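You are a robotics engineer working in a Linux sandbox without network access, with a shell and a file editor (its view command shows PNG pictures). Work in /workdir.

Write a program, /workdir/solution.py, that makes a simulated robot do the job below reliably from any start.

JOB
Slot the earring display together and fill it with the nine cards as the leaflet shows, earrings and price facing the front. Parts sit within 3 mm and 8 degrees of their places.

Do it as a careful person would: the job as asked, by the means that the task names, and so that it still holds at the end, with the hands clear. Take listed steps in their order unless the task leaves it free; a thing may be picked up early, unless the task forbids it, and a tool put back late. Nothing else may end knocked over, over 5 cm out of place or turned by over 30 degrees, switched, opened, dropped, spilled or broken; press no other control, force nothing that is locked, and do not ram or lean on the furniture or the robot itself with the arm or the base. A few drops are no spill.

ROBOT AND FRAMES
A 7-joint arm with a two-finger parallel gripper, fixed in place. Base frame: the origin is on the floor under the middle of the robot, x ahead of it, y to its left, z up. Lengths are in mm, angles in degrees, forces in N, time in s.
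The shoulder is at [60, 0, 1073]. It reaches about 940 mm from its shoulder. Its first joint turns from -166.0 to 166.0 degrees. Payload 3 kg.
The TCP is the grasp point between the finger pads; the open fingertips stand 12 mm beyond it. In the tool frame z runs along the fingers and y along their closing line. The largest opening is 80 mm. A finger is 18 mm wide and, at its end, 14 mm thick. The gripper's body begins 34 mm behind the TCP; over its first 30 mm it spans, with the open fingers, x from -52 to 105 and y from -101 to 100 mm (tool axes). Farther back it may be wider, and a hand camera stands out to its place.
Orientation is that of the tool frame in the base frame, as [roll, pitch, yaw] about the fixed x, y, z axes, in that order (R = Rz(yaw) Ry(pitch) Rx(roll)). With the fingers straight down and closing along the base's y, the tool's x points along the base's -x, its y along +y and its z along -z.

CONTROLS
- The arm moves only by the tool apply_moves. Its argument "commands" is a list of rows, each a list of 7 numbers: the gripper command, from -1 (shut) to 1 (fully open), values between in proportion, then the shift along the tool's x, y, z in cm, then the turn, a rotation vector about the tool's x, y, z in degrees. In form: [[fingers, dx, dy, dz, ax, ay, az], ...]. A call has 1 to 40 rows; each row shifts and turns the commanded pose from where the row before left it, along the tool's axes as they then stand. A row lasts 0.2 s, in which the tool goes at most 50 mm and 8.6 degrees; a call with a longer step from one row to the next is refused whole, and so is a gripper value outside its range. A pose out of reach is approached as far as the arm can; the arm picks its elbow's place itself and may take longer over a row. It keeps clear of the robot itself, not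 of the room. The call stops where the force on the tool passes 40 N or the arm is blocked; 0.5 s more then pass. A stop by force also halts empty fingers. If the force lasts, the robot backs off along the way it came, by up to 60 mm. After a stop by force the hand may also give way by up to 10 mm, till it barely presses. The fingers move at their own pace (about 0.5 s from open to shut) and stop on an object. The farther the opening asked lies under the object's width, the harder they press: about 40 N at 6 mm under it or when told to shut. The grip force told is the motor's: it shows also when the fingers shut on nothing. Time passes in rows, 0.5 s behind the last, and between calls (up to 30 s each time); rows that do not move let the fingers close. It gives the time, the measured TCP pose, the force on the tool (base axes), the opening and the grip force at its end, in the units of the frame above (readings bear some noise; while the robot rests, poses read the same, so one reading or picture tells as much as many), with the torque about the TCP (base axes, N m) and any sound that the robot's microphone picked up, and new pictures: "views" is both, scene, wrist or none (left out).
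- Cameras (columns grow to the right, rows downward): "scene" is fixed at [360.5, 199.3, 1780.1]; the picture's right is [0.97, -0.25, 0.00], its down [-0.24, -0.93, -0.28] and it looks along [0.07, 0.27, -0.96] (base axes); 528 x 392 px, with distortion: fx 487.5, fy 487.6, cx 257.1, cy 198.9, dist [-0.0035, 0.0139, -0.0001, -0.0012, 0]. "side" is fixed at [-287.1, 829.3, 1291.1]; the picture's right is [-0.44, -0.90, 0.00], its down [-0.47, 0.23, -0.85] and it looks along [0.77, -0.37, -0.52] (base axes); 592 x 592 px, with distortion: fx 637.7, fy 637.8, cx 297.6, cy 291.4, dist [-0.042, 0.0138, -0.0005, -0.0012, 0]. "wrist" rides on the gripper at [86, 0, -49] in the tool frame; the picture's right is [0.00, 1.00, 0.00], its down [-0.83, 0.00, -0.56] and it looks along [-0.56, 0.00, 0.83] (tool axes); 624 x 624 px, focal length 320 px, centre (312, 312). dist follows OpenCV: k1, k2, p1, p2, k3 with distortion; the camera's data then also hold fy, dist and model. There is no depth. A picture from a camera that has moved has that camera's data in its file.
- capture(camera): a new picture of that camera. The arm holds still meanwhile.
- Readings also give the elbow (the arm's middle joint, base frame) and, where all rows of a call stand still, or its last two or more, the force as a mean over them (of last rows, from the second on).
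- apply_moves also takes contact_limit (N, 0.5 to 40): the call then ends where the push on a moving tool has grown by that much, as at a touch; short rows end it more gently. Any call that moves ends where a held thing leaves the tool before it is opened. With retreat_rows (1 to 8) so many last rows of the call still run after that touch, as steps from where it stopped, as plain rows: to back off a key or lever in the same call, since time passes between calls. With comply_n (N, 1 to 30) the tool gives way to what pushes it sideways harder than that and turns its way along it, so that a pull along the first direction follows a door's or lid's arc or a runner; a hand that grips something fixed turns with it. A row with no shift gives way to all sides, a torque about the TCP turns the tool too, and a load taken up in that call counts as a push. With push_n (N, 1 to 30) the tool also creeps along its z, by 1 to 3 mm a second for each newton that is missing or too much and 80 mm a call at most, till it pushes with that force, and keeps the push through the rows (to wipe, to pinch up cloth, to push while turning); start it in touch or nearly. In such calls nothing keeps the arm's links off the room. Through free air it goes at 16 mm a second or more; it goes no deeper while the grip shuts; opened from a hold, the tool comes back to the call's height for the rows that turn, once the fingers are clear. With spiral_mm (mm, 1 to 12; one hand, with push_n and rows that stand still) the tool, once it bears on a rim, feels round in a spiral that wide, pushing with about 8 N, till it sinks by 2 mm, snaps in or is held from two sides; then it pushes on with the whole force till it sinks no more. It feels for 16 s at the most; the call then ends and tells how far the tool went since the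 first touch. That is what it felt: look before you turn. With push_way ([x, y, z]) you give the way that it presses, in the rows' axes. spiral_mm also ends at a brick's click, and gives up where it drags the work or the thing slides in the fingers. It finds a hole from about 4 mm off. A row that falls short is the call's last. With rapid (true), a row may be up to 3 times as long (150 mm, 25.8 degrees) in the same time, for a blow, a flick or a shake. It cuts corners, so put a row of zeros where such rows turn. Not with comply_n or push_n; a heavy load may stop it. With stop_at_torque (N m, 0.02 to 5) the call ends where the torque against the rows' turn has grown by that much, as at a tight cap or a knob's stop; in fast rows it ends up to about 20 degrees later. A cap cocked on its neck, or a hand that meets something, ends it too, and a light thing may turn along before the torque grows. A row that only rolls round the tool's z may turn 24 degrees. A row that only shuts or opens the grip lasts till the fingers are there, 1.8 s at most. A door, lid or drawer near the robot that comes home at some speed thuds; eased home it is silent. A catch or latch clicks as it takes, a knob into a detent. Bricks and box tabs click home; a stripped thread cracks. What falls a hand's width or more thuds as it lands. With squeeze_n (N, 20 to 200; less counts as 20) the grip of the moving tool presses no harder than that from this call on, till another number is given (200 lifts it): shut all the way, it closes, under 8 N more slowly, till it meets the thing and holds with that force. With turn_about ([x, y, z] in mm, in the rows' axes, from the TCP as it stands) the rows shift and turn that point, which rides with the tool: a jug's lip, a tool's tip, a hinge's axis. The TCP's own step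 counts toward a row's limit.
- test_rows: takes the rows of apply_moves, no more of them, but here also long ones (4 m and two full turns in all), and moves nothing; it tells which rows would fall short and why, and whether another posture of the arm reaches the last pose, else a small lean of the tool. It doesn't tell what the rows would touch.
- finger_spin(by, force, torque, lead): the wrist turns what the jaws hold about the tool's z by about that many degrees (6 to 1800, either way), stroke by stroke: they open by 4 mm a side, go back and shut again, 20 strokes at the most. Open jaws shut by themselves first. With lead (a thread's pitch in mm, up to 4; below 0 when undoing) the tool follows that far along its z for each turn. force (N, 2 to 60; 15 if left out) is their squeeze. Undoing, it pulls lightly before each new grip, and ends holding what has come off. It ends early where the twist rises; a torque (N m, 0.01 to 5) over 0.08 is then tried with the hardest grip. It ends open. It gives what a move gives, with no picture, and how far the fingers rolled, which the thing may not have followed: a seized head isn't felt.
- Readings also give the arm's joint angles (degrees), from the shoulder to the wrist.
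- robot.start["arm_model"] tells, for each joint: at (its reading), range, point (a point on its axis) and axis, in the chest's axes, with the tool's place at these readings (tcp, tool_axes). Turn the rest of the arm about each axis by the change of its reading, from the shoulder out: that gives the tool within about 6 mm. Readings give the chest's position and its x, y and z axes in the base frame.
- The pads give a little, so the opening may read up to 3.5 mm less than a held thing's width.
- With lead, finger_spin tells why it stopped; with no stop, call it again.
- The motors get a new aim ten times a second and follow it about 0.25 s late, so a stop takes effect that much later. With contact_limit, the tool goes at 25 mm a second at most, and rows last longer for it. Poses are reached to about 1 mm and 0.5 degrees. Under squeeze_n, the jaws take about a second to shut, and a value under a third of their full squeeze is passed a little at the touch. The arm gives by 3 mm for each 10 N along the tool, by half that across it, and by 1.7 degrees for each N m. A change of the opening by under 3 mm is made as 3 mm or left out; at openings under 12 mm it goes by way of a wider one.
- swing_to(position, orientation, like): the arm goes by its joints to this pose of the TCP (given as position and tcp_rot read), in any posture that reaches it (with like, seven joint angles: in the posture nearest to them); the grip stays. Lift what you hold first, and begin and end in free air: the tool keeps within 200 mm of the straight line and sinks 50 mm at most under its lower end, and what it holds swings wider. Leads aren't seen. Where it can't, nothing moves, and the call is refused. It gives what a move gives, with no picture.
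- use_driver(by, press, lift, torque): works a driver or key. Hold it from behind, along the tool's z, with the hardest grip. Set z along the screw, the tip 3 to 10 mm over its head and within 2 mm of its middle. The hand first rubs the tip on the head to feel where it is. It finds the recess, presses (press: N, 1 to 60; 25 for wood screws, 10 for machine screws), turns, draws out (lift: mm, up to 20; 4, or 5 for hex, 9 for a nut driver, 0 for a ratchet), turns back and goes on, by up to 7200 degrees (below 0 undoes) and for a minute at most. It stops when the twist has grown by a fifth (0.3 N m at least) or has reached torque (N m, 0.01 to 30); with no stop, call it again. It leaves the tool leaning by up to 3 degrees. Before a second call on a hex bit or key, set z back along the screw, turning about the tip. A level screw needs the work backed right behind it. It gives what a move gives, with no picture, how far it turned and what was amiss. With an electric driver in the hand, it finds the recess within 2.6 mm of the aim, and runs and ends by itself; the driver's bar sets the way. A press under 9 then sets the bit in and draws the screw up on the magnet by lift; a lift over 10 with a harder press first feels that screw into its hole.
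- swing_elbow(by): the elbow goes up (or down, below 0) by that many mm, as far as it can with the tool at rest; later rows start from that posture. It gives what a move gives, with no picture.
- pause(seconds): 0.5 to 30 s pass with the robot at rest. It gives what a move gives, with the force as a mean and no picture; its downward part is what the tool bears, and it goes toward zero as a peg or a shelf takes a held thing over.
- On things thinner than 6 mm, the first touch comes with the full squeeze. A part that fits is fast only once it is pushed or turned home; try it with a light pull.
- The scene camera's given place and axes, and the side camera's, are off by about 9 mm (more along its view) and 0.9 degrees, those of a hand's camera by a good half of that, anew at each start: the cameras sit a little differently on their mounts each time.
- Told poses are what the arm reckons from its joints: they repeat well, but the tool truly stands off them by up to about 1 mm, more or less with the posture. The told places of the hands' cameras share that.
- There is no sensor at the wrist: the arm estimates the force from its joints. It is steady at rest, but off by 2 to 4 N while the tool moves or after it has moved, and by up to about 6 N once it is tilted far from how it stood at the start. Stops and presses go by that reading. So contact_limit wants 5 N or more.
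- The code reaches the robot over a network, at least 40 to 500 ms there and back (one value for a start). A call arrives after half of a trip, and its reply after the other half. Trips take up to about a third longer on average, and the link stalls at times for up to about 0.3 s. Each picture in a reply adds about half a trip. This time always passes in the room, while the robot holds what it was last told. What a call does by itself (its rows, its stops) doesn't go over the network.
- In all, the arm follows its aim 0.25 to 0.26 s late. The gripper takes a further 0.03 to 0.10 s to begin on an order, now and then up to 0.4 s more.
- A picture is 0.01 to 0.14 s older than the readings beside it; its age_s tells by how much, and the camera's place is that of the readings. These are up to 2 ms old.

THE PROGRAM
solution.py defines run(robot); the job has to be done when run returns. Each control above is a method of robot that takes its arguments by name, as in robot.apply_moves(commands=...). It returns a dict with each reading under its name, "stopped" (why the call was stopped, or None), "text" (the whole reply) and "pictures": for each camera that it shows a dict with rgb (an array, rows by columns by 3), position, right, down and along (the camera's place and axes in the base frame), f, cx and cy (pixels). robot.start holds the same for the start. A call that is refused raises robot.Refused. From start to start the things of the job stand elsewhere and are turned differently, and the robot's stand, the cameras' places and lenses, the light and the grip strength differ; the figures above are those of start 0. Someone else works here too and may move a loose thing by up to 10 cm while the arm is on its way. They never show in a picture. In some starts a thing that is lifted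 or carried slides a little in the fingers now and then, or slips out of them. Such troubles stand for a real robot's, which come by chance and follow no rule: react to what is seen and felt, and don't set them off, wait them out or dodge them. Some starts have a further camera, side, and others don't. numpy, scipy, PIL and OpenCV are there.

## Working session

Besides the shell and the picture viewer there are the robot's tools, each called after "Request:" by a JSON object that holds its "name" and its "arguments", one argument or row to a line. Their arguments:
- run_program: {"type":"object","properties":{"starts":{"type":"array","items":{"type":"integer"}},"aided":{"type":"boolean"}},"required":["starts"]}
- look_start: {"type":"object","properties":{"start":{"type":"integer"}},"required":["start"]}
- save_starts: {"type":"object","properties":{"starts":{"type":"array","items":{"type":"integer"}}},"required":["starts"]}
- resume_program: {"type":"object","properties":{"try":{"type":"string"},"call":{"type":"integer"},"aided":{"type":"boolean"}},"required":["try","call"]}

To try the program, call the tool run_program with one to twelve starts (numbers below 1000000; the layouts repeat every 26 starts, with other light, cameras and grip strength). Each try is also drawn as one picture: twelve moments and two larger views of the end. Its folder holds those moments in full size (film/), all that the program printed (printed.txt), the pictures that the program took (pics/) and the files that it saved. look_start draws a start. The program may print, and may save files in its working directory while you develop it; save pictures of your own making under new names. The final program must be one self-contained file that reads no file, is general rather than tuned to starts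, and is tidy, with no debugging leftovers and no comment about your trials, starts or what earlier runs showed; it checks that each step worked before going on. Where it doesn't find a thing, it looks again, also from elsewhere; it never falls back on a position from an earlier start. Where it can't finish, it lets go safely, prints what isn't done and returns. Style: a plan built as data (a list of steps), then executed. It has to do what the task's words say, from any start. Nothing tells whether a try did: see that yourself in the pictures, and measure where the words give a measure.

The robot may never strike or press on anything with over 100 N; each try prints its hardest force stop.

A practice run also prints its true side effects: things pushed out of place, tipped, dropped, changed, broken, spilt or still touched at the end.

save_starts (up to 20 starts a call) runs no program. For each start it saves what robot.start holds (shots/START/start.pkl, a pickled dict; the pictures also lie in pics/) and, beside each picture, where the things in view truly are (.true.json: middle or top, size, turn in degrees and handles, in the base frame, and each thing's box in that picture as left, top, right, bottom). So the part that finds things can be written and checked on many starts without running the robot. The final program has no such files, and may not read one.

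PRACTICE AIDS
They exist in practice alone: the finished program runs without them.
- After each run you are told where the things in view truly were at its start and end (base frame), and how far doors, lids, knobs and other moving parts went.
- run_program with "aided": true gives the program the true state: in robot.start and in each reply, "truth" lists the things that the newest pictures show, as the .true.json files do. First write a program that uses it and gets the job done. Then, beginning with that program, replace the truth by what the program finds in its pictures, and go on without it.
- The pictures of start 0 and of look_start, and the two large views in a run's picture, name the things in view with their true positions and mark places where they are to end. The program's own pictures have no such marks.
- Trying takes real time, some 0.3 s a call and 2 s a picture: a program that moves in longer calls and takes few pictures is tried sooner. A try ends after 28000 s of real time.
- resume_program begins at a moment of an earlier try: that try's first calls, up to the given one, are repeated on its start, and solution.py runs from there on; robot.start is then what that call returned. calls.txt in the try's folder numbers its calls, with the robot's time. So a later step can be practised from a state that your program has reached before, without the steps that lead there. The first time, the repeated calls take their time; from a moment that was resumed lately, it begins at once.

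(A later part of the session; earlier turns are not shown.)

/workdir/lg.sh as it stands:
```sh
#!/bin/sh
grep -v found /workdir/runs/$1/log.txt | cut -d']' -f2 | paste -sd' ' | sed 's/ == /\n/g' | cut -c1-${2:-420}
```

```bash
cd /workdir && ./lg.sh 013_start17 1500 | sed -n '4p;8p;12p;15p;17p'
```

```text
front rail  grasp (0.0 -0.0 16.0) 0.05  look (-270.9 -89.6 0.9) (-0.0 -0.3 0.0) 0.99  grip 21.60 (1.2 0.3 -0.1)  in hand (-1.6 0.8 1.6) (0.2 -0.3 -0.1) 0.85  support (-0.4 -0.1 -0.3) (0.1 0.0 0.0) 0.96  in (0.0 0.0) False (0.1 0.1 7.0) (0.2 0.3 0.2)  in (1.5 0.0) False (1.7 0.3 6.4) (0.2 -0.0 0.3)  in (-1.5 0.0) False (-0.6 -0.4 5.0) (0.2 -0.2 -0.2)  in (0.0 1.2) False (0.4 0.7 4.5) (-0.0 0.1 0.2)  in (0.0 -1.2) False (-0.0 -1.4 5.4) (-0.1 -0.4 0.1)  in (3.0 0.0) False (3.2 0.2 4.5) (0.2 -0.2 0.0)  in (-3.0 0.0) False (-2.6 -0.2 4.4) (0.2 -0.2 0.0)  MISHAP the rail does not go in  in hand (0.4 -0.1 -0.3) (0.1 0.0 0.1) 0.97  in (0.0 0.0) True (0.1 0.1 -0.8) (0.2 -0.1 -0.3)  grasp (0.0 -0.0 16.0) 0.26  look (-268.6 -94.9 0.8) (-0.0 -0.2 0.0) 0.98  grip 21.60 (-0.4 0.7 0.6)  in hand (-0.1 1.0 1.6) (0.2 0.0 -0.1) 0.79  support (-0.4 -0.3 -0.4) (0.1 0.0 0.0) 0.96  in (0.0 0.0) False (0.1 0.0 1.7) (0.1 0.1 0.1)  look (-0.4 -26.8 25.2) (-0.2 -0.1 -0.1) 0.99  check (0.1 0.5 0.6) (-0.2 -0.1 -0.1) 0.99 
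right cone  search (450.0 -50.0) 4 (458.6 -20.3 -0.3) 0.70  search (450.0 60.0) 4 (458.6 -20.2 -0.0) 0.75  grasp (-5.8 0.0 10.4) 0.72  look (431.9 -25.6 6.2) (0.8 -0.0 0.2) 0.47  look (435.5 -24.9 5.9) (-0.9 -0.1 -0.2) 0.61  look (435.2 -24.8 6.0) (-0.6 -0.1 -0.2) 0.62  look (435.2 -24.9 6.1) (-0.4 0.0 -0.1) 0.68  grip 23.90 (0.3 0.1 0.8)  in hand (1.1 0.5 1.0) (0.1 0.7 -0.5) 1.00  in (0.0 0.0) True (1.1 -0.4 0.5) (0.1 -0.2 -0.1)  stopover (-255.0 -70.8 15.3) (-0.7 -0.7 -0.2)  grasp (-5.8 0.0 13.6) 29.40  look (-255.5 -71.1 14.7) (-0.2 -0.2 -0.0) 1.00  grip 23.70 (0.1 0.1 0.7)  in hand (-0.7 1.1 -0.1) (-0.2 0.4 -0.5) 1.00  in (0.0 0.0) True (-0.8 0.2 -0.6) (0.0 -0.0 0.0)  stopover (-265.2 -95.0 5.1) (0.3 -0.3 0.9)  grasp (-0.0 -0.0 18.0) 0.00  look (-267.6 -93.9 -0.6) (0.2 -0.2 -0.0) 1.00  grip 23.50 (-0.4 -0.4 0.2)  in hand (-2.4 -0.1 1.9) (-0.1 -7.5 0.0) 0.89  support (-0.0 -0.6 -0.5) (-0.0 -0.0 0.0) 0.97  in (0.0 0.0) False (-0.2 0.6 9.6) (-0.2 -0.1 0.2)  in (1.5 0.0) True (1.8 1.1 -1.9) (0.1 -0.1 -0.2)  look (101.7 -66.2 13.4) (0.1 0.1 0.0) 0.80  look (102.2 -66.3 12.2) (-0.3 0.1 0.1) 0.85  check (0.3 0.1 -1.6) (-0.3 0.1 0.1) 0.85 
black card of the front row  grasp (0.0 -0.0 73.0) 2.93  look (221.8 -0.8 0.1) (-1.3 -0.0 -0.2) 0.09  look (221.7 -0.5 0.2) (-1.1 -0.0 -0.6) 0.07  look (223.8 -2.8 -0.2) (6.2 0.0 0.0) 0.09  look (222.3 -2.3 0.6) (3.4 0.0 0.2) 0.11  MISHAP the black card is not where it was  grasp (0.0 -0.0 73.0) 5.55  look (350.5 -6.0 -0.3) (-0.4 -0.0 -0.4) 0.97  grip 0.70 (0.1 -1.1 -0.2)  in hand (0.1 -0.7 -0.0) (0.5 0.0 1.3) 0.82  support (0.7 0.3 0.3) (-0.0 -0.0 -0.1) 0.99  in (0.0 0.0) False (-0.0 1.1 7.4) (0.4 0.3 0.0)  in (1.5 0.0) False (1.7 0.5 8.7) (-0.1 -0.0 0.0)  in (-1.5 0.0) False (-1.0 1.6 7.4) (-0.1 -0.0 0.0)  in (0.0 1.2) True (0.5 0.9 -1.1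) (-0.0 0.1 -0.1)  look (70.8 -26.9 34.6) (4.7 0.1 0.2) 0.99  check (0.5 -0.3 -1.1) (4.7 0.1 0.2) 0.99 
black card of the middle row  grasp (0.0 -0.0 73.0) 4.87  look (350.6 42.1 -0.4) (0.6 -0.1 -0.8) 0.95  grip 0.70 (-1.0 -0.4 -0.2)     reply: stopped in row 4: the held thing left the tool; the commanded pose is now the measured one [  MISHAP the part slipped out of the fingers  grasp (0.0 -0.0 73.0) 5.03  look (350.6 40.0 -0.4) (-0.0 -0.1 -0.6) 0.95  grip 0.70 (0.1 -0.1 0.7)  in hand (-0.0 1.1 -0.0) (-0.4 0.0 0.0) 0.72  support (0.0 -1.8 -0.0) (0.0 -0.0 0.7) 0.40  in (0.0 0.0) False (0.4 -0.5 7.0) (-0.4 -0.1 -0.1)  in (1.5 0.0) False (1.2 0.4 9.1) (0.2 0.2 -0.0)  in (-1.5 0.0) False (-1.3 0.2 8.7) (-0.1 -0.1 -0.2)  in (0.0 1.2) False (0.3 2.2 9.3) (0.0 0.2 -0.1)  in (0.0 -1.2) False (-0.3 -0.7 8.1) (-0.1 -0.0 -0.1)  in (3.0 0.0) False (3.0 0.6 9.1) (0.0 0.1 -0.1)  in (-3.0 0.0) False (-3.0 1.0 9.0) (0.1 0.3 -0.0)  MISHAP the black card does not go in  in hand (0.0 -0.8 0.0) (0.7 -0.0 -0.6) 0.83  in (0.0 0.0) False (0.3 0.7 10.6) (-0.1 -0.1 -0.2)  in (1.5 0.0) False (1.3 1.2 10.6) (-0.1 -0.1 0.2)  in (-1.5 0.0) False (-1.7 0.9 10.6) (0.1 -0.1 -0.2)  in (0.0 1.2) True (0.3 1.6 -0.4) (0.2 -0.1 0.3)  grasp (0.0 -0.0 73.0) 5.79  look (220.7 1.3 -0.3) (-1.5 -0.0 -0.1) 0.65  look (221.5 0.6 -0.5) (-2.0 -0.0 -0.3) 0.78  look (221.6 0.3 -0.5) (-2.3 -0.0 -0.2) 0.77  look (221.5 -0.1 -0.6) (-2.6 -0.1 -0.4) 0.80  grip 0.70 (-0.5 0.5 -0.2)  in hand (0.0 1.3 0.0) (-0.5 -0.0 0.1) 0.81  support (0.0 -1.9 -0.1) (0.0 -0.0 0.6) 0.39  in (0.0 0.0) True (0.5 -0.2 -1.5) (-0.2 0.1 -0.2)  look (-0.0
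teal card of the top row  grasp (0.0 -0.0 73.0) 4.85  look (275.6 89.0 -0.3) (0.2 -0.1 -0.7) 0.95  grip 0.70 (0.6 -0.7 1.0)  in hand (0.0 0.9 0.0) (-0.3 -0.0 -0.1) 0.77  support (0.5 0.9 -0.0) (-0.0 0.0 0.1) 0.27  in (0.0 0.0) False (-0.5 0.8 9.3) (-0.0 0.3 0.3)  in (1.5 0.0) False (1.1 0.5 9.3) (0.1 0.3 -0.3)  in (-1.5 0.0) False (-1.5 0.5 9.5) (-0.0 0.3 -0.2)  in (0.0 1.2) False (0.3 2.2 9.4) (-0.0 -0.0 -0.3)  in (0.0 -1.2) False (0.2 -0.7 9.2) (-0.0 -0.0 -0.3)  in (3.0 0.0) False (2.5 0.5 9.4) (0.1 0.1 0.3)  in (-3.0 0.0) False (-3.1 0.3 9.6) (-0.0 0.1 -0.1)  MISHAP the teal card does not go in  in hand (-0.0 -0.1 0.0) (0.2 -0.0 -0.6) 0.71  in (0.0 0.0) False (0.0 0.7 10.6) (0.1 -0.1 -0.1)  in (1.5 0.0) False (1.4 0.3 10.8) (0.1 0.0 0.0)  in (-1.5 0.0) False (-2.1 1.4 10.5) (0.1 0.1 0.0)  in (0.0 1.2) False (-0.5 2.1 10.5) (0.1 0.1 0.0)  in (0.0 -1.2) False (0.2 -0.2 10.6) (0.2 0.0 -0.1)  in (3.0 0.0) False (2.9 1.0 10.5) (-0.0 0.0 0.0)  in (-3.0 0.0) False (-3.0 0.6 10.6) (-0.1 0.0 0.0)
```

```bash
cd /workdir && ls && wc -l src/*.py dev/*.py && cat src/a_geom.py
```

```text
__pycache__
build.sh
dev
lg.sh
m1.png
m2.png
pics
runs
shots
solution.py
src
src_v1
start0
tr.py
v1.png
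v2.png
   293 src/a_geom.py
   321 src/b_vision.py
   113 src/c_arm.py
   506 src/d_job.py
    38 dev/base0.py
    24 dev/c1.py
    21 dev/c10.py
    14 dev/c2.py
    21 dev/c3.py
    19 dev/c4.py
    24 dev/c5.py
    21 dev/c6.py
     7 dev/c7.py
    15 dev/c8.py
    12 dev/c9.py
    51 dev/common.py
    94 dev/ef.py
    25 dev/explore.py
    31 dev/hooks.py
   517 dev/lib.py
    16 dev/m1.py
    16 dev/m2.py
    11 dev/m3.py
    27 dev/m4.py
    23 dev/m5.py
    13 dev/mont.py
    16 dev/p22.py
    36 dev/plan_all.py
    12 dev/r1.py
     5 dev/r2.py
    12 dev/t1.py
    15 dev/t2.py
    12 dev/t3.py
    13 dev/t4.py
    10 dev/v.py
    17 dev/x1.py
  2421 total
"""Slots the earring display together and fills it with the nine cards.

Every part is found by fitting its outline to pictures of the hand camera. It is measured again
in the fingers over its place, set in by feel, and checked in a picture before the next step.
Poses are 4 x 4 matrices. The tray's frame has its origin under the middle of the display's
base, x to the display's right, y to its back and z up. Lengths are in mm, angles in degrees.
"""
from dataclasses import dataclass
from functools import lru_cache
from itertools import chain, islice, product

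import cv2
import numpy as np
from numpy.linalg import inv, norm
from scipy.signal import fftconvolve
from scipy.spatial.transform import Rotation


# ---------------------------------------------------------------- poses

def pose(rotation=np.eye(3), place=(0, 0, 0)):
    T = np.eye(4)
    T[:3, :3], T[:3, 3] = rotation, place
    return T


def shift(x=0.0, y=0.0, z=0.0):
    return pose(place=(x, y, z))


def spin(x=0.0, y=0.0, z=0.0):
    return pose(Rotation.from_rotvec([x, y, z], degrees=True).as_matrix())


def twist(six):
    return shift(*six[:3]) @ spin(*six[3:6])


def twists(sixes):
    T = np.repeat(np.eye(4)[None], len(sixes), 0)
    T[:, :3, :3] = Rotation.from_rotvec(sixes[:, 3:], degrees=True).as_matrix()
    T[:, :3, 3] = sixes[:, :3]
    return T


def typical(poses):
    return pose(poses[0, :3, :3], poses[:, :3, 3].mean(0))


def rotvec(T):
    return Rotation.from_matrix(T[:3, :3]).as_rotvec(degrees=True)


def apply(T, points):
    return np.asarray(points, float) @ T[:3, :3].T + T[:3, 3]


def heading(vector):
    return np.degrees(np.arctan2(vector[1], vector[0]))


def wrap(angle):
    return (angle + 180) % 360 - 180


def levelled(T):
    return shift(*T[:3, 3]) @ spin(z=heading(T[:3, 1]) - 90)


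def between(a, b):
    return np.degrees(np.arccos(np.clip(np.dot(a, b) / norm(a) / norm(b), -1, 1)))


def span(reach, step):
    """Evenly spaced values from -reach to reach, 0 among them."""
    return np.arange(-round(reach / step), round(reach / step) + 1) * step


def grid(*axes):
    return np.stack(np.meshgrid(*axes, indexing="ij"), -1).reshape(-1, len(axes)).astype(float)


def box(x, y, z):
    """Two opposite corners; a single number stands for that much to either side."""
    return np.array([sorted(a) if np.ndim(a) else (-a, a) for a in (x, y, z)], float).T


def clearance(T, boxes, solids):
    """At least how far the boxes at the pose T are from the solids, each a pose with boxes."""
    frames = inv(T) @ np.array([S for S, parts in solids for _ in parts])
    theirs = np.concatenate([parts for _, parts in solids])
    sides = frames[:, :3, :3].transpose(0, 2, 1)
    middles = frames[:, :3, 3] + np.einsum("mi,mij->mj", theirs.mean(1), sides)
    own = np.broadcast_to(np.eye(3), sides.shape)
    slant = np.cross(own[:, :, None], sides[:, None]).reshape(-1, 9, 3)
    axes = np.concatenate([own, sides, slant], 1)
    length = norm(axes, axis=2, keepdims=True)
    axes = np.where(length > 1e-6, axes / np.maximum(length, 1e-6), (0, 0, 1))
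    apart = np.abs(axes @ boxes.mean(1).T - axes @ middles[:, :, None])
    apart -= np.abs(axes) @ (boxes[:, 1] - boxes[:, 0]).T / 2
    apart -= np.abs(axes @ frames[:, :3, :3]) @ (theirs[:, 1] - theirs[:, 0])[:, :, None] / 2
    return apart.max(1).min()


# ---------------------------------------------------------------- the kit

class Shape:
    """A kind of part, with its origin in the middle of its foot, x along it and -y its front.

    edges:   (end, end, normal of one face, normal of the other)
    boxes:   its bulk, for what it hides and what the hand must keep off
    spots:   (point, normal) where its colour shows
    holds:   (x, z) where the middle of the pads may take it, the best first
    width:   between the pads; opening: of the fingers on their way to it
    turns:   about its z, that leave it the same
    holder:  the box of the rack it is delivered in
    """

    def __init__(self, name, colour, edges, boxes, spots, holds=(), width=0, opening=0,
                 turns=(0,), holder=None, convex=True):
        self.name, self.colour, self.holder, self.convex = name, colour, holder, convex
        self.holds, self.width, self.opening, self.turns = holds, width, opening, turns
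        self.edges, self.boxes = np.array(edges, float), np.array(boxes)
        self.spots = np.array(spots, float)
        self.corners = np.unique(self.edges[:, :2].reshape(-1, 3), axis=0)
        self.middle = (self.corners.min(0) + self.corners.max(0)) / 2
        self.radius = norm(self.corners - self.middle, axis=1).max()

    def samples(self, step):
        """Points along the edges, with their direction and the normals of both faces."""
        rows = []
        for a, b, n1, n2 in self.edges:
            length = norm(b - a)
            count = max(1, round(length / step))
            rows += [(a + (b - a) * (i + 0.5) / count, (b - a) / length, n1, n2)
                     for i in range(count)]
        return np.array(rows).transpose(1, 0, 2)


def prism(profile, thickness):
    """Edges of a board whose outline runs anticlockwise in x and z."""
    p = np.array(profile, float)
    along = np.roll(p, -1, 0) - p
    out = np.c_[along[:, 1], 0 * along[:, 0], -along[:, 0]] / norm(along, axis=1)[:, None]
    h, edges = thickness / 2, []
    for i, (x, z) in enumerate(p):
        x2, z2 = p[i] + along[i]
        edges += [((x, s * h, z), (x2, s * h, z2), out[i], (0, s, 0)) for s in (-1, 1)]
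        edges.append(((x, -h, z), (x, h, z), out[i - 1], out[i]))
    return edges


def board(length, thickness, height):
    x = length / 2
    return prism([(-x, 0), (x, 0), (x, height), (-x, height)], thickness)


def slot(x, y, z, dx, dy):
    p = [(x + i * dx / 2, y + j * dy / 2, z) for i, j in ((-1, -1), (1, -1), (1, 1), (-1, 1))]
    return [(p[i - 1], p[i], (0, 0, 1), (0, 0, 1)) for i in range(4)]


def hole(radius, facets=12):
    p = [apply(spin(z=360 * k / facets), (radius, 0, 0)) for k in range(facets)]
    return [(p[i - 1], p[i], (0, 0, -1), (0, 0, -1)) for i in range(facets)]


def lathe(profile, facets, axis=(0, 0)):
    """Edges of a round thing whose outline (radius, z) runs from its foot to its top."""
    def at(k, r, z):
        a = 2 * np.pi * k / facets
        return np.array([r * np.cos(a), r * np.sin(a), z])

    steps = np.diff(profile, axis=0)
    out = [(0, -1)] + [np.array([dz, -dr]) / np.hypot(dr, dz) for dr, dz in steps] + [(0, 1)]
    edges = []
    for k, (i, p) in product(range(facets), enumerate(profile)):
        edges.append((at(k, *p), at(k + 1, *p), at(k + 0.5, *out[i]), at(k + 0.5, *out[i + 1])))
        if i:
            edges.append((at(k, *profile[i - 1]), at(k, *p),
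                          at(k - 0.5, *out[i]), at(k + 0.5, *out[i])))
    return [(a + (*axis, 0), b + (*axis, 0), n1, n2) for a, b, n1, n2 in edges]


def face_spots(points, thickness):
    return [((x, s * thickness / 2, z), (0, s, 0)) for x, z in points for s in (-1, 1)]


def top_spots(points, z):
    return [((x, y, z), (0, 0, 1)) for x, y in points]


BASE = Shape(
    "base", "wood",
    board(250, 170, 14) + slot(-90, 15, 13, 6.9, 91.4) + slot(90, 15, 13, 6.9, 91.4)
    + slot(0, -68, 13, 111.4, 4.9)
    + [e for x in (-102, 102) for e in lathe([(3, 14), (3, 23.5)], 12, (x, -66))],
    [box(125, 85, (0, 14))],
    top_spots(product((-115, -40, 40, 115), (-50, 75)), 14))
SIDE = Shape(
    "side", "brown",
    prism([(-45, 0), (45, 0), (45, 10), (60, 10)]
          + [(x + dx, z + dz) for x, z in ((38, 92), (-2, 62), (-42, 32))
             for dx, dz in ((22, 0), (12.7, 0), (11.3, -6), (-11.3, -6), (-12.7, 0), (-18, 0))]
          + [(-60, 10), (-45, 10)], 6),
    [box(45, 3, (0, 26)), box(60, 3, (10, 26)), box((-20, 60), 3, (10, 56)),
     box((20, 60), 3, (10, 86))]
    + [box(x, 3, (z - 8, z)) for x, z in (((-60, -53.5), 32), ((-30.5, -20), 32),
                                          ((-20, -13.5), 62), ((9.5, 20), 62),
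                                          ((20, 26.5), 92), ((49.5, 60), 92))],
    face_spots([(-52, 19), (-30, 19), (-12, 49), (10, 49), (0, 25), (28, 79), (52, 79), (52, 50),
                (52, 22)], 6) + top_spots([(38, 0)], 86)
    + [((60, 0, z), (1, 0, 0)) for z in (25, 50, 75)],
    [(30, 68), (44, 78)], 6, 21, holder=box(62, 10, (0, 10)), convex=False)
RAIL = Shape(
    "rail", "wood",
    board(230, 22, 20) + [e for x in (-70, 0, 70) for e in slot(x, 0, 19, 52.8, 2.0)],
    [box(115, 11, (0, 20))],
    top_spots(product((-108, -70, -35, 35, 70, 108), (-6, 6)), 20)
    + face_spots([(x, 11) for x in (-105, -35, 35, 105)], 22),
    [(0, 10), (-35, 10), (35, 10)], 22, 31, turns=(0, 180))
CONE = Shape(
    "cone", "brown", lathe([(12.5, 0), (12.5, 13), (3.5, 48), (1.2, 50)], 24) + hole(3.6),
    [box(10.5, 10.5, (0, 18)), box(7.5, 7.5, (18, 34)), box(4, 4, (34, 50))],
    [((r * c, r * s, z), (c, s, 0.1)) for r, z in ((8, 7), (7, 20), (3, 36))
     for c, s in ((1, 0), (0, 1), (-1, 0), (0, -1))],
    [(0, 12), (0, 16)], 25, 40, turns=range(0, 360, 15))
PLAQUE = Shape(
    "plaque", "purple", board(109.6, 3.6, 33.8), [box(55, 2, (0, 34))],
    face_spots([(x, 30) for x in (-50, -25, 0, 25, 50)], 4)
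    + top_spots([(x, 0) for x in (-45, -25, 25, 45)], 34),
    [(0, 34), (-30, 34), (30, 34)], 4, 19, holder=box(60, 8, (0, 10)))
CARDS = {colour: Shape(
    colour + " card", colour, board(52, 1.6, 72),
    [box(26, 0.8, (0, 72)), box((-21, -4), (-5.5, -1), (22, 52)), box((4, 21), (-5.5, -1), (22, 52))],
    face_spots([(-22, 68), (0, 69), (22, 68), (-22, 54), (22, 54), (0, 52), (0, 20)], 1.6)
    + [((26 * s, 0, z), (s, 0, 0)) for z in (20, 40, 60) for s in (-1, 1)],
    [(0, 67), (-20, 66), (20, 66)], 1.6, 17, holder=box(38, 8, (0, 12)), convex=False)
    for colour in ("pink", "teal", "black")}

# Hue, saturation and value ranges. A hue range may pass through 0.
COLOURS = {
    "mat": ((195, 260), (0.08, 0.60), (0.10, 0.85)),
    "wood": ((27, 75), (0.12, 0.75), (0.28, 1.0)),
    "brown": ((355, 33), (0.42, 1.0), (0.10, 1.0)),
    "pink": ((300, 355), (0.14, 0.80), (0.25, 1.0)),
    "teal": ((155, 200), (0.28, 1.0), (0.12, 1.0)),
    "purple": ((255, 320), (0.25, 1.0), (0.10, 1.0)),
    "black": ((0, 360), (0.0, 0.45), (0.0, 0.36)),
}


def colour_mask(rgb, colour):
    h, s, v = cv2.split(cv2.cvtColor(cv2.GaussianBlur(rgb.astype(np.float32) / 255, (0, 0), 0.8),
                                     cv2.COLOR_RGB2HSV))
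    (h0, h1), (s0, s1), (v0, v1) = COLOURS[colour]
    hue = (h >= h0) & (h <= h1) if h0 < h1 else (h >= h0) | (h <= h1)
    return hue & (s >= s0) & (s <= s1) & (v >= v0) & (v <= v1 + 0.01)


def finger_boxes(gap):
    g = gap / 2
    return np.array([box(x, (s * (g + y0), s * (g + y1)), z) for s in (-1, 1)
                     for x, y0, y1, z in ((9.3, 0, 14.3, (-5.5, 12)), (10, 7, 20, (-14, -5.5)),
                                          (10.5, 10, 27, (-34, -14)))])


HAND_BOXES = np.array([
    box(24, 101, (-50, -34)), box(32, 101, (-140, -50)), box((-53, 0), 26, (-90, -45)),
    box((78, 97), 14, (-80, -45)), box((78, 107), 14, (-80, -56)), box((0, 90), 8, (-100, -64)),
    box(50, 55, (-260, -95))])


@dataclass(eq=False)
class Thing:
    """A part at a pose, with how well that pose fitted the pictures and its guess."""
    shape: Shape
    T: np.ndarray
    racked: bool = False
    quality: float = 0.0
    surprise: float = 0.0

    @property
    def middle(self):
        return apply(self.T, self.shape.middle)

    @property
    def corners(self):
        return apply(self.T, self.shape.corners)

    @property
    def solid(self):
        return self.T, self.shape.boxes
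```

```bash
cd /workdir && cat src/b_vision.py src/c_arm.py
```

```text
# ---------------------------------------------------------------- seeing

def told_camera(picture):
    u, _, vt = np.linalg.svd(np.array([picture[k] for k in ("right", "down", "along")]).T)
    return pose(u @ vt, picture["position"])


def blocked(eye, points, solids, margin):
    """Which points have one of the solids, grown by margin, in their line of sight."""
    hit = np.zeros(len(points), bool)
    for T, boxes in solids:
        back = inv(T)
        start = apply(back, eye)
        ray = apply(back, points) - start
        ray = np.where(np.abs(ray) < 1e-9, 1e-9, ray)[:, None]
        a, b = (boxes[:, 0] - margin - start) / ray, (boxes[:, 1] + margin - start) / ray
        near, far = np.minimum(a, b).max(2), np.maximum(a, b).min(2)
        hit |= ((near < far) & (near < 1) & (far > 0)).any(1)
    return hit


def facing(sight, n1, n2):
    """Which edge points show, by their faces, and which of them lie on the outline."""
    sight = sight / norm(sight, axis=-1, keepdims=True)
    a, b = (sight * n1).sum(-1), (sight * n2).sum(-1)
    outline, bend = (a > 0) != (b > 0), (n1 * n2).sum(-1)
    return outline | (np.minimum(a, b) > 0.08) & ((bend < 0.4) | (bend > 0.9999)), outline


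def edge_maps(soft):
    """For eight directions: how clear an edge runs that way near each pixel (0 to 1).

    Steps of colour count by how far they stand out of the picture's grain and shading. The
    matrix that scales them so is given too.
    """
    image = np.log(cv2.GaussianBlur(soft, (0, 0), 0.65) + 25)
    gx, gy = (cv2.Sobel(image, cv2.CV_32F, *d) / 4 for d in ((1, 0), (0, 1)))
    grain = np.concatenate([g[::3, ::3].reshape(-1, 3) for g in (gx, gy)])
    for _ in range(6):
        scale = np.linalg.cholesky(inv(grain.T @ grain / len(grain) + 4e-6 * np.eye(3)))
        grain = grain[norm(grain @ scale, axis=1) < 3.5]
    gx, gy = gx @ scale, gy @ scale
    xx, yy, xy = (gx * gx).sum(2), (gy * gy).sum(2), (gx * gy).sum(2)
    strength, way = np.sqrt(np.hypot(xx - yy, 2 * xy)), np.arctan2(2 * xy, xx - yy) / 2
    here, across = np.indices(way.shape)[::-1], np.array([np.cos(way), np.sin(way)])
    ridge = np.all([strength >= cv2.remap(strength, *np.float32(here + k * across),
                                          cv2.INTER_LINEAR) for k in (-1, 1)], 0)
    clear = ridge * np.clip((strength - 2.2) / 4, 0, 1)
    maps = [np.float32(clear * np.clip(-np.cos(2 * way - k * np.pi / 4) * 2.5 - 1.3, 0, 1))
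            for k in range(8)]
    return np.array([cv2.GaussianBlur(cv2.dilate(m, np.ones((3, 3))), (0, 0), 0.8)
                     for m in maps]), scale


class Shot:
    """A picture of the hand camera; mount corrects the camera's told place."""

    def __init__(self, picture, tool, gap, mount):
        self.rgb, self.f = picture["rgb"], picture["f"]
        self.centre = np.array([picture["cx"], picture["cy"]]) - 0.5
        self.size = np.array(self.rgb.shape[1::-1])
        self.told, self.tool, self.mount = told_camera(picture), tool, mount
        self.fingers = (tool, finger_boxes(gap))
        self.soft = cv2.GaussianBlur(self.rgb.astype(np.float32), (0, 0), 0.7)
        self.edges, self.scale = edge_maps(self.soft)
        self.cache = {}

    @property
    def camera(self):
        return self.told @ self.mount

    def project(self, points, camera=None):
        camera = self.camera if camera is None else camera
        q = (points - camera[:3, 3]) @ camera[:3, :3]
        return q[..., :2] / np.maximum(q[..., 2:], 1.0) * self.f + self.centre

    def inside(self, pixels, border=4):
        return ((pixels > border) & (pixels < self.size - 1 - border)).all(-1)

    def lookup(self, image, pixels, *layer):
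        x, y = np.moveaxis(np.clip(np.rint(pixels), 0, self.size - 1).astype(int), -1, 0)
        return image[(*layer, y, x)]

    def mask(self, colour):
        if colour not in self.cache:
            self.cache[colour] = colour_mask(self.rgb, colour)
        return self.cache[colour]

    def open_to_view(self, thing, points, others):
        eye = self.camera[:3, 3]
        rack = [(thing.T, thing.shape.holder[None])] if thing.racked else []
        seen = self.inside(self.project(points))
        seen &= ~blocked(eye, points, [self.fingers] + others + rack, 1.2)
        return seen if thing.shape.convex else seen & ~blocked(eye, points, [thing.solid], -0.75)

    def pixels(self, poses, local):
        """Where the points show, for each of many poses."""
        view = np.float32(inv(self.camera) @ poses)
        q = view[:, :3] @ np.float32(np.c_[local, np.ones(len(local))].T)
        return (q[:, :2] / np.maximum(q[:, 2:], 1.0)).transpose(0, 2, 1) * self.f + self.centre

    def colour_share(self, colour, spots, poses):
        """For poses that lie close together: how many of the spots in view have the colour."""
        sight = apply(inv(typical(poses)), self.camera[:3, 3]) - spots[:, 0]
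        shown = (sight * spots[:, 1]).sum(1) > 0.1 * norm(sight, axis=1)
        pixels = self.pixels(poses, spots[shown, 0])
        inside = self.inside(pixels)
        return (self.lookup(self.mask(colour), pixels) & inside).sum(1) / \
            np.maximum(inside.sum(1), 2.5)

    def edge_share(self, samples, poses):
        """For poses that lie close together: how much of the edges in view the picture shows."""
        usual = typical(poses)
        shown, outline = facing(apply(inv(usual), self.camera[:3, 3]) - samples[0], *samples[2:])
        local, along, weight = samples[0, shown], samples[1, shown], 0.4 + 0.6 * outline[shown]
        way = self.project(apply(usual, local + 0.5 * along)) - self.project(apply(usual, local))
        layer = np.rint(np.arctan2(way[:, 1], way[:, 0]) / (np.pi / 8)).astype(int) % 8
        pixels = self.pixels(poses, local)
        return (self.lookup(self.edges, pixels, layer) * self.inside(pixels)) @ weight / \
            max(weight.sum(), 1)

    def match(self, thing, others, reach):
        """Looks across the thing's edges for the picture's own, up to reach pixels away.

        Gives the edge points in the thing's frame, the pixels found, the directions across,
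        which were found, and which lie on the outline.
        """
        shape = thing.shape
        local, along, n1, n2 = shape.samples(np.clip(shape.radius / 25, 1.5, 3.0))
        R = thing.T[:3, :3].T
        points = apply(thing.T, local)
        shown, outline = facing(self.camera[:3, 3] - points, n1 @ R, n2 @ R)
        shown[shown] = self.open_to_view(thing, points[shown], others)
        local, points, along = local[shown], points[shown], along[shown] @ R
        if not len(local):
            return local, np.zeros((0, 2)), np.zeros((0, 2)), shown[shown], shown[shown]
        pixels = self.project(points)
        way = self.project(points + 0.1 * along) - pixels
        way /= norm(way, axis=1, keepdims=True) + 1e-9
        across = way[:, ::-1] * (-1, 1)
        t = span(reach + 1, 0.5)
        line = pixels[:, None] + t[:, None] * across[:, None]
        profile = sum(cv2.remap(self.soft, (line + k * way[:, None]).astype(np.float32), None,
                                cv2.INTER_LINEAR, borderMode=cv2.BORDER_REPLICATE)
                      for k in (-1, 0, 1)) / 3
        profile = profile / (profile.mean(1, keepdims=True) + 25) @ self.scale
        slope, t = norm(profile[:, 2:] - profile[:, :-2], axis=2), t[2:-2]
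        a, b, c = slope[:, :-2], slope[:, 1:-1], slope[:, 2:]
        peaks = np.where((b >= a) & (b >= c), np.log1p(b) * np.exp(-(t / reach) ** 2 * 0.7), 0)
        i, k = np.arange(len(b)), peaks.argmax(1)
        a, b, c = a[i, k], b[i, k], c[i, k]
        found = (peaks[i, k] > 0) & (b > 1.5)
        offset = t[k] + 0.25 * (a - c) / np.minimum(a - 2 * b + c, -1e-6)
        return local, pixels + np.where(found, offset, 0)[:, None] * across, across, found, \
            outline[shown]


def solve(residuals, start, sigmas, softness):
    """Robust least squares for parameters that lie within about sigmas of zero."""
    x, sigmas = np.array(start, float), np.asarray(sigmas, float)
    for _ in range(4):
        r = residuals(x)
        J = np.array([(residuals(x + 0.01 * e) - r) / 0.01 for e in np.eye(len(x))]).T
        w = 1 / (1 + (r / softness) ** 2) / (4 * softness ** 2)
        x -= np.linalg.solve(J.T @ (J * w[:, None]) + np.diag(sigmas ** -2),
                             J.T @ (w * r) + x / sigmas ** 2)
    return x


def fit(thing, shots, others, sigmas, pivot, reaches=(5, 4, 2.5, 2), firsts=None, mount_sigmas=()):
    """The thing, moved so that its edges meet those in the shots, and rated.

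    It shifts along and turns about the pivot's axes, each by about sigmas. firsts holds, for
    each shot, where to look for the edges at first. With mount_sigmas the correction of the
    camera's mount is fitted too and left in the shots.
    """
    rest, mount = inv(pivot) @ thing.T, shots[0].mount
    x = np.zeros(6 + len(mount_sigmas))
    result = Thing(thing.shape, thing.T, thing.racked)
    for reach in reaches:
        matches = [shot.match(guess, others, reach)
                   for shot, guess in zip(shots, firsts or [result] * len(shots))]

        def residuals(x):
            T = pivot @ twist(x) @ rest
            fix = mount @ twist(x[6:]) if len(x) > 6 else mount
            return np.concatenate([
                ((shot.project(apply(T, local), shot.told @ fix) - pixels) * across).sum(1)[found]
                for shot, (local, pixels, across, found, _) in zip(shots, matches)])

        for softness in (30, 5, 1) if firsts else (max(0.45, reach / 4),):
            x = solve(residuals, x, [*sigmas, *mount_sigmas], softness)
        result.T, firsts = pivot @ twist(x) @ rest, None
        for shot in shots if len(x) > 6 else ():
            shot.mount = mount @ twist(x[6:])
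    result.quality, result.surprise = rate(result, shots, others), norm(x[:6] / sigmas)
    return result


def locate(thing, shots, others, sigmas, pivot=None, tries=1500):
    """The thing where the shots show it best, within about sigmas of where it was thought to be."""
    shape, pivot = thing.shape, thing.T if pivot is None else pivot
    samples = shape.samples(max(3.0, shape.radius / 12))
    views = [(shot, samples[:, shot.open_to_view(thing, apply(thing.T, samples[0]), others)])
             for shot in shots]
    random, kept = np.random.default_rng(0), np.zeros((1, 6))
    for size in (1.3, 0.5, 0.2):
        moves = kept[random.integers(len(kept), size=tries)] + random.normal(0, size, (tries, 6))
        moves = np.concatenate([kept, moves])
        poses = pivot @ twists(moves * sigmas) @ inv(pivot) @ thing.T
        score = np.mean([shot.edge_share(shown, poses)
                         * (0.5 + 0.5 * shot.colour_share(shape.colour, shape.spots, poses))
                         for shot, shown in views], 0) - 0.01 * norm(moves, axis=1)
        best = np.argsort(-score)
        kept = moves[best[:40]]
    guesses = [thing.T, *islice(distinct(poses[best], shape, 1.0), 8)]
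    return max((fit(thing, shots, others, sigmas, pivot, (3, 2.5, 2, 2),
                    firsts=[Thing(shape, T, thing.racked)] * len(shots)) for T in guesses),
               key=lambda t: t.quality - 0.015 * t.surprise)


def rate(thing, shots, others):
    """0 to 1: how much of its outline and of its colour the shots show where it should be."""
    hits, colours = [], []
    for shot in shots:
        local, pixels, across, found, outline = shot.match(thing, others, 2.5)
        near = np.abs(((shot.project(apply(thing.T, local)) - pixels) * across).sum(1)) < 1.2
        layer = np.rint(np.arctan2(across[:, 0], -across[:, 1]) / (np.pi / 8)).astype(int) % 8
        strong = np.clip(shot.lookup(shot.edges, pixels, layer) * 3, 0, 1)
        hits += list((found * near * strong)[outline])
        points = apply(thing.T, thing.shape.spots[:, 0])
        sight = shot.camera[:3, 3] - points
        shown = (sight * (thing.shape.spots[:, 1] @ thing.T[:3, :3].T)).sum(1) > \
            0.15 * norm(sight, axis=1)
        shown &= shot.open_to_view(thing, points, others)
        colours += list(shot.lookup(shot.mask(thing.shape.colour), shot.project(points))[shown])
    if len(hits) < 12:
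        return 0.0
    return float(np.mean(hits) * min(1, (sum(colours) + 0.5) / (0.8 * len(colours) + 0.5)))


def rank(shape, shots, turns, places, racked=False):
    """The likely ones of all poses that a turn and a place make, best first."""
    samples = shape.samples(max(6.0, shape.radius / 8))
    if racked:
        samples = samples[:, samples[0, :, 2] > shape.holder[1, 2] + 1]
    _, tiles = np.unique(places[:, :2] // 50, axis=0, return_inverse=True)
    best = []
    for tile in (places[tiles.ravel() == i] for i in np.unique(tiles)):
        views = [s for s in shots if s.inside(s.project(tile.mean(0)), -30)]
        for turn in turns if 2 * len(views) > len(shots) else ():
            poses = np.repeat(turn[None], len(tile), 0)
            poses[:, :3, 3] += tile
            colour = np.array([s.colour_share(shape.colour, shape.spots, poses) for s in views])
            likely = colour.mean(0) > 0.55
            if likely.any():
                poses = poses[likely]
                score = np.mean([s.edge_share(samples, poses) * (0.5 + 0.5 * share[likely])
                                 for s, share in zip(views, colour)], 0)
                best += [(score[i], poses[i].copy()) for i in np.argsort(-score)[:10]]
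    return [T for _, T in sorted(best, key=lambda b: -b[0])[:5000]]


def distinct(ranked, shape, apart):
    """Those poses of a ranking that lie farther than apart from all better ones."""
    marks = np.full((1, 2, 3), np.inf)
    for T in ranked:
        mark = apply(T, [shape.middle, shape.middle + (0, 0, 20)])
        if norm(mark - marks, axis=2).max(1).min() > apart:
            marks = np.concatenate([marks, mark[None]])
            yield T


TRAY_X, TRAY_Y = (-392, 392), (-130, 112)
TABLE_DROP, TABLE_EDGE = 9, -155


def find_tray(picture):
    """Roughly the tray's frame and how well it fits, from a fixed camera's picture.

    The tray shows as a blue mat with the pale base in its middle and its front to the robot.
    """
    step, camera = 6.0, told_camera(picture)
    masks = [colour_mask(picture["rgb"], c).astype(np.float32) for c in ("mat", "wood")]
    xs = span(1100, step)
    offsets = grid(span(450, step), span(450, step))
    side = len(span(450, step))

    def seen_from_above(z):
        q = apply(inv(camera), grid(xs, xs, [z]))
        flat = q[:, :2] / np.maximum(q[:, 2:], 1)
        r2 = np.minimum((flat ** 2).sum(1, keepdims=True), 1)
        k = picture.get("dist", (0, 0))
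        pixels = flat * (1 + k[0] * r2 + k[1] * r2 ** 2) * picture["f"] \
            + (picture["cx"], picture["cy"])
        pixels = pixels.reshape(len(xs), len(xs), 2).astype(np.float32)
        return [cv2.remap(m, pixels, None, cv2.INTER_LINEAR) for m in masks]

    def best_at(z, yaws):
        mat, wood = seen_from_above(z)
        results = []
        for yaw in yaws:
            u, v = (offsets @ spin(z=yaw)[:2, :2]).T.reshape(2, side, side)
            out = np.maximum(np.abs(u) - TRAY_X[1], np.maximum(TRAY_Y[0] - v, v - TRAY_Y[1])) + 5
            base = (np.abs(u) < 125) & (np.abs(v) < 85)
            on_mat = 1.0 * (out < 0) - 2.5 * base - 2.0 * ((out > 0) & (out < 40))
            on_wood = 1.0 * base - 1.0 * ((np.abs(u) < 150) & (out < 0) & ~base)
            score = fftconvolve(mat, on_mat[::-1, ::-1], "same") \
                + fftconvolve(wood, on_wood[::-1, ::-1], "same")
            i, j = np.unravel_index(score.argmax(), score.shape)
            T = shift(xs[i], xs[j], z) @ spin(z=yaw)
            if T[:2, 1] @ T[:2, 3] > 0:
                results.append((score[i, j] / (out < 0).sum(), yaw, T))
        return max(results, key=lambda r: r[0], default=(0, 0, np.eye(4)))

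    _, yaw, _ = max((best_at(z, range(0, 360, 6)) for z in (650, 800)), key=lambda r: r[0])
    score, _, T = max((best_at(z, yaw + span(4.5, 1.5)) for z in range(550, 951, 20)),
                      key=lambda r: r[0])
    return T, score


# ---------------------------------------------------------------- moving

WRIST_MIDDLE, WRIST_RANGE = -45.0, 160.0
CAMERA = (86, 0, -49)
SHOULDER, ARM_LENGTH, HAND_LENGTH, WRIST_OFFSET = np.array([60, 0, 1073]), 716.0, 207.0, 88.0


class Mishap(Exception):
    """Something went wrong that a new look and a new try may mend."""


def hand(x, y, z, yaw=0.0, pitch=0.0):
    """A pose of the tool, fingers down. At yaw 0 they close along x and the camera looks to +y.

    A positive pitch raises the camera's side of the hand.
    """
    return shift(x, y, z) @ spin(z=yaw + 90) @ spin(y=180) @ spin(y=pitch)


def spare_reach(tool):
    """How much farther the arm could stretch with the tool at this pose."""
    x, y, z = apply(inv(tool), SHOULDER)
    return ARM_LENGTH - np.hypot(z + HAND_LENGTH, np.hypot(x, y) - WRIST_OFFSET)


def lean(tool):
    return between(tool[:3, 2], (0, 0, -1))


def backed_off(tool, by):
    """The tool, drawn that far upward along the faces of its pads."""
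    up = tool[2, :3] * (1, 0, 1)
    return tool @ shift(*by * up / norm(up))


class Arm:
    def __init__(self, robot):
        self.robot, self.mount = robot, np.eye(4)
        self.opening = min(robot.start["finger_gap"], 80.0)
        self.held_gap = 0.0
        self.read(robot.start)

    def read(self, reply):
        rotation = Rotation.from_euler("xyz", reply["tcp_rot"], degrees=True).as_matrix()
        self.T = pose(rotation, reply["position"])
        self.gap, self.joints = reply["finger_gap"], reply["joint angles"]
        self.stopped = reply["stopped"]
        if self.gap < self.held_gap / 2:
            self.held_gap = 0.0
            raise Mishap("the part slipped out of the fingers")

    def wrist_at(self, tool):
        """How far from its middle the last joint would about be with the tool at this pose."""
        return wrap(self.joints[6] - WRIST_MIDDLE + heading(tool[:3, 3]) - heading(self.T[:3, 3])
                    - heading(tool[:3, 1]) + heading(self.T[:3, 1]))

    def path(self, goals, step=40.0, eased=True, start=None):
        """The poses, a row apart, on straight ways through the goals; the wrist never winds up."""
        path = [self.T if start is None else start]
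        for goal in goals:
            start = path[-1]
            yaw = self.wrist_at(start) - self.wrist_at(goal) \
                + wrap(heading(goal[:3, 3]) - heading(start[:3, 3]))
            tilt = rotvec(inv(start) @ spin(z=-yaw) @ goal)
            way = goal[:3, 3] - start[:3, 3]
            size = max(norm(way) / step, (abs(yaw) + norm(tilt)) / 8.0)
            count = max(1, int(np.ceil(size * (1.3 if eased else 1))))
            for t in np.arange(1, count + 1) / count:
                t -= 0.3 * eased * np.sin(2 * np.pi * t) / (2 * np.pi)
                rotation = (spin(z=yaw * t) @ start @ spin(*tilt * t))[:3, :3]
                path.append(pose(rotation, start[:3, 3] + way * t))
        return path

    def follow(self, path, **options):
        steps = [inv(a) @ b for a, b in zip(path, path[1:])]
        rows = [[self.opening / 40 - 1, *map(float, s[:3, 3] / 10), *map(float, rotvec(s))]
                for s in steps]
        for first in range(0, len(rows), 40):
            self.read(self.robot.apply_moves(commands=rows[first:first + 40], **options))
            if self.stopped:
                return False
        miss = inv(path[-1]) @ self.T
        return norm(miss[:3, 3]) < 6 and norm(rotvec(miss)) < 3

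    def move(self, *goals, step=40.0):
        """Goes through the poses in free air; tells whether it got to the last."""
        return self.follow(self.path(goals, step))

    def feel(self, goal, limit=7.0, step=5.0):
        """Goes slowly to the pose; tells whether it got there without a touch."""
        return self.follow(self.path([goal], step, eased=False), contact_limit=limit)

    def settle(self, goal, tip, within=0.3, tries=5):
        """Nudges the tool until its point tip is over that point's place in the goal."""
        for _ in range(tries):
            miss = apply(goal, tip) - apply(self.T, tip)
            tilt = rotvec(goal @ inv(self.T))
            if norm(miss[:2]) < within and abs(miss[2]) < 1 and np.abs(tilt).max() < 0.45:
                return
            tilt = np.where(np.abs(tilt) > 0.25, tilt, 0)
            about = shift(*apply(self.T, tip))
            self.move(shift(*0.75 * miss) @ about @ spin(*0.75 * tilt) @ inv(about) @ self.T)

    def grip(self, opening):
        self.opening, self.held_gap = opening, 0.0
        self.follow([self.T, self.T])
        self.held_gap = self.gap if opening == 0 and self.gap > 0.35 else 0.0

    def shot(self):
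        picture = self.robot.capture(camera="wrist")["pictures"]["wrist"]
        return Shot(picture, self.T, self.gap, self.mount)
```

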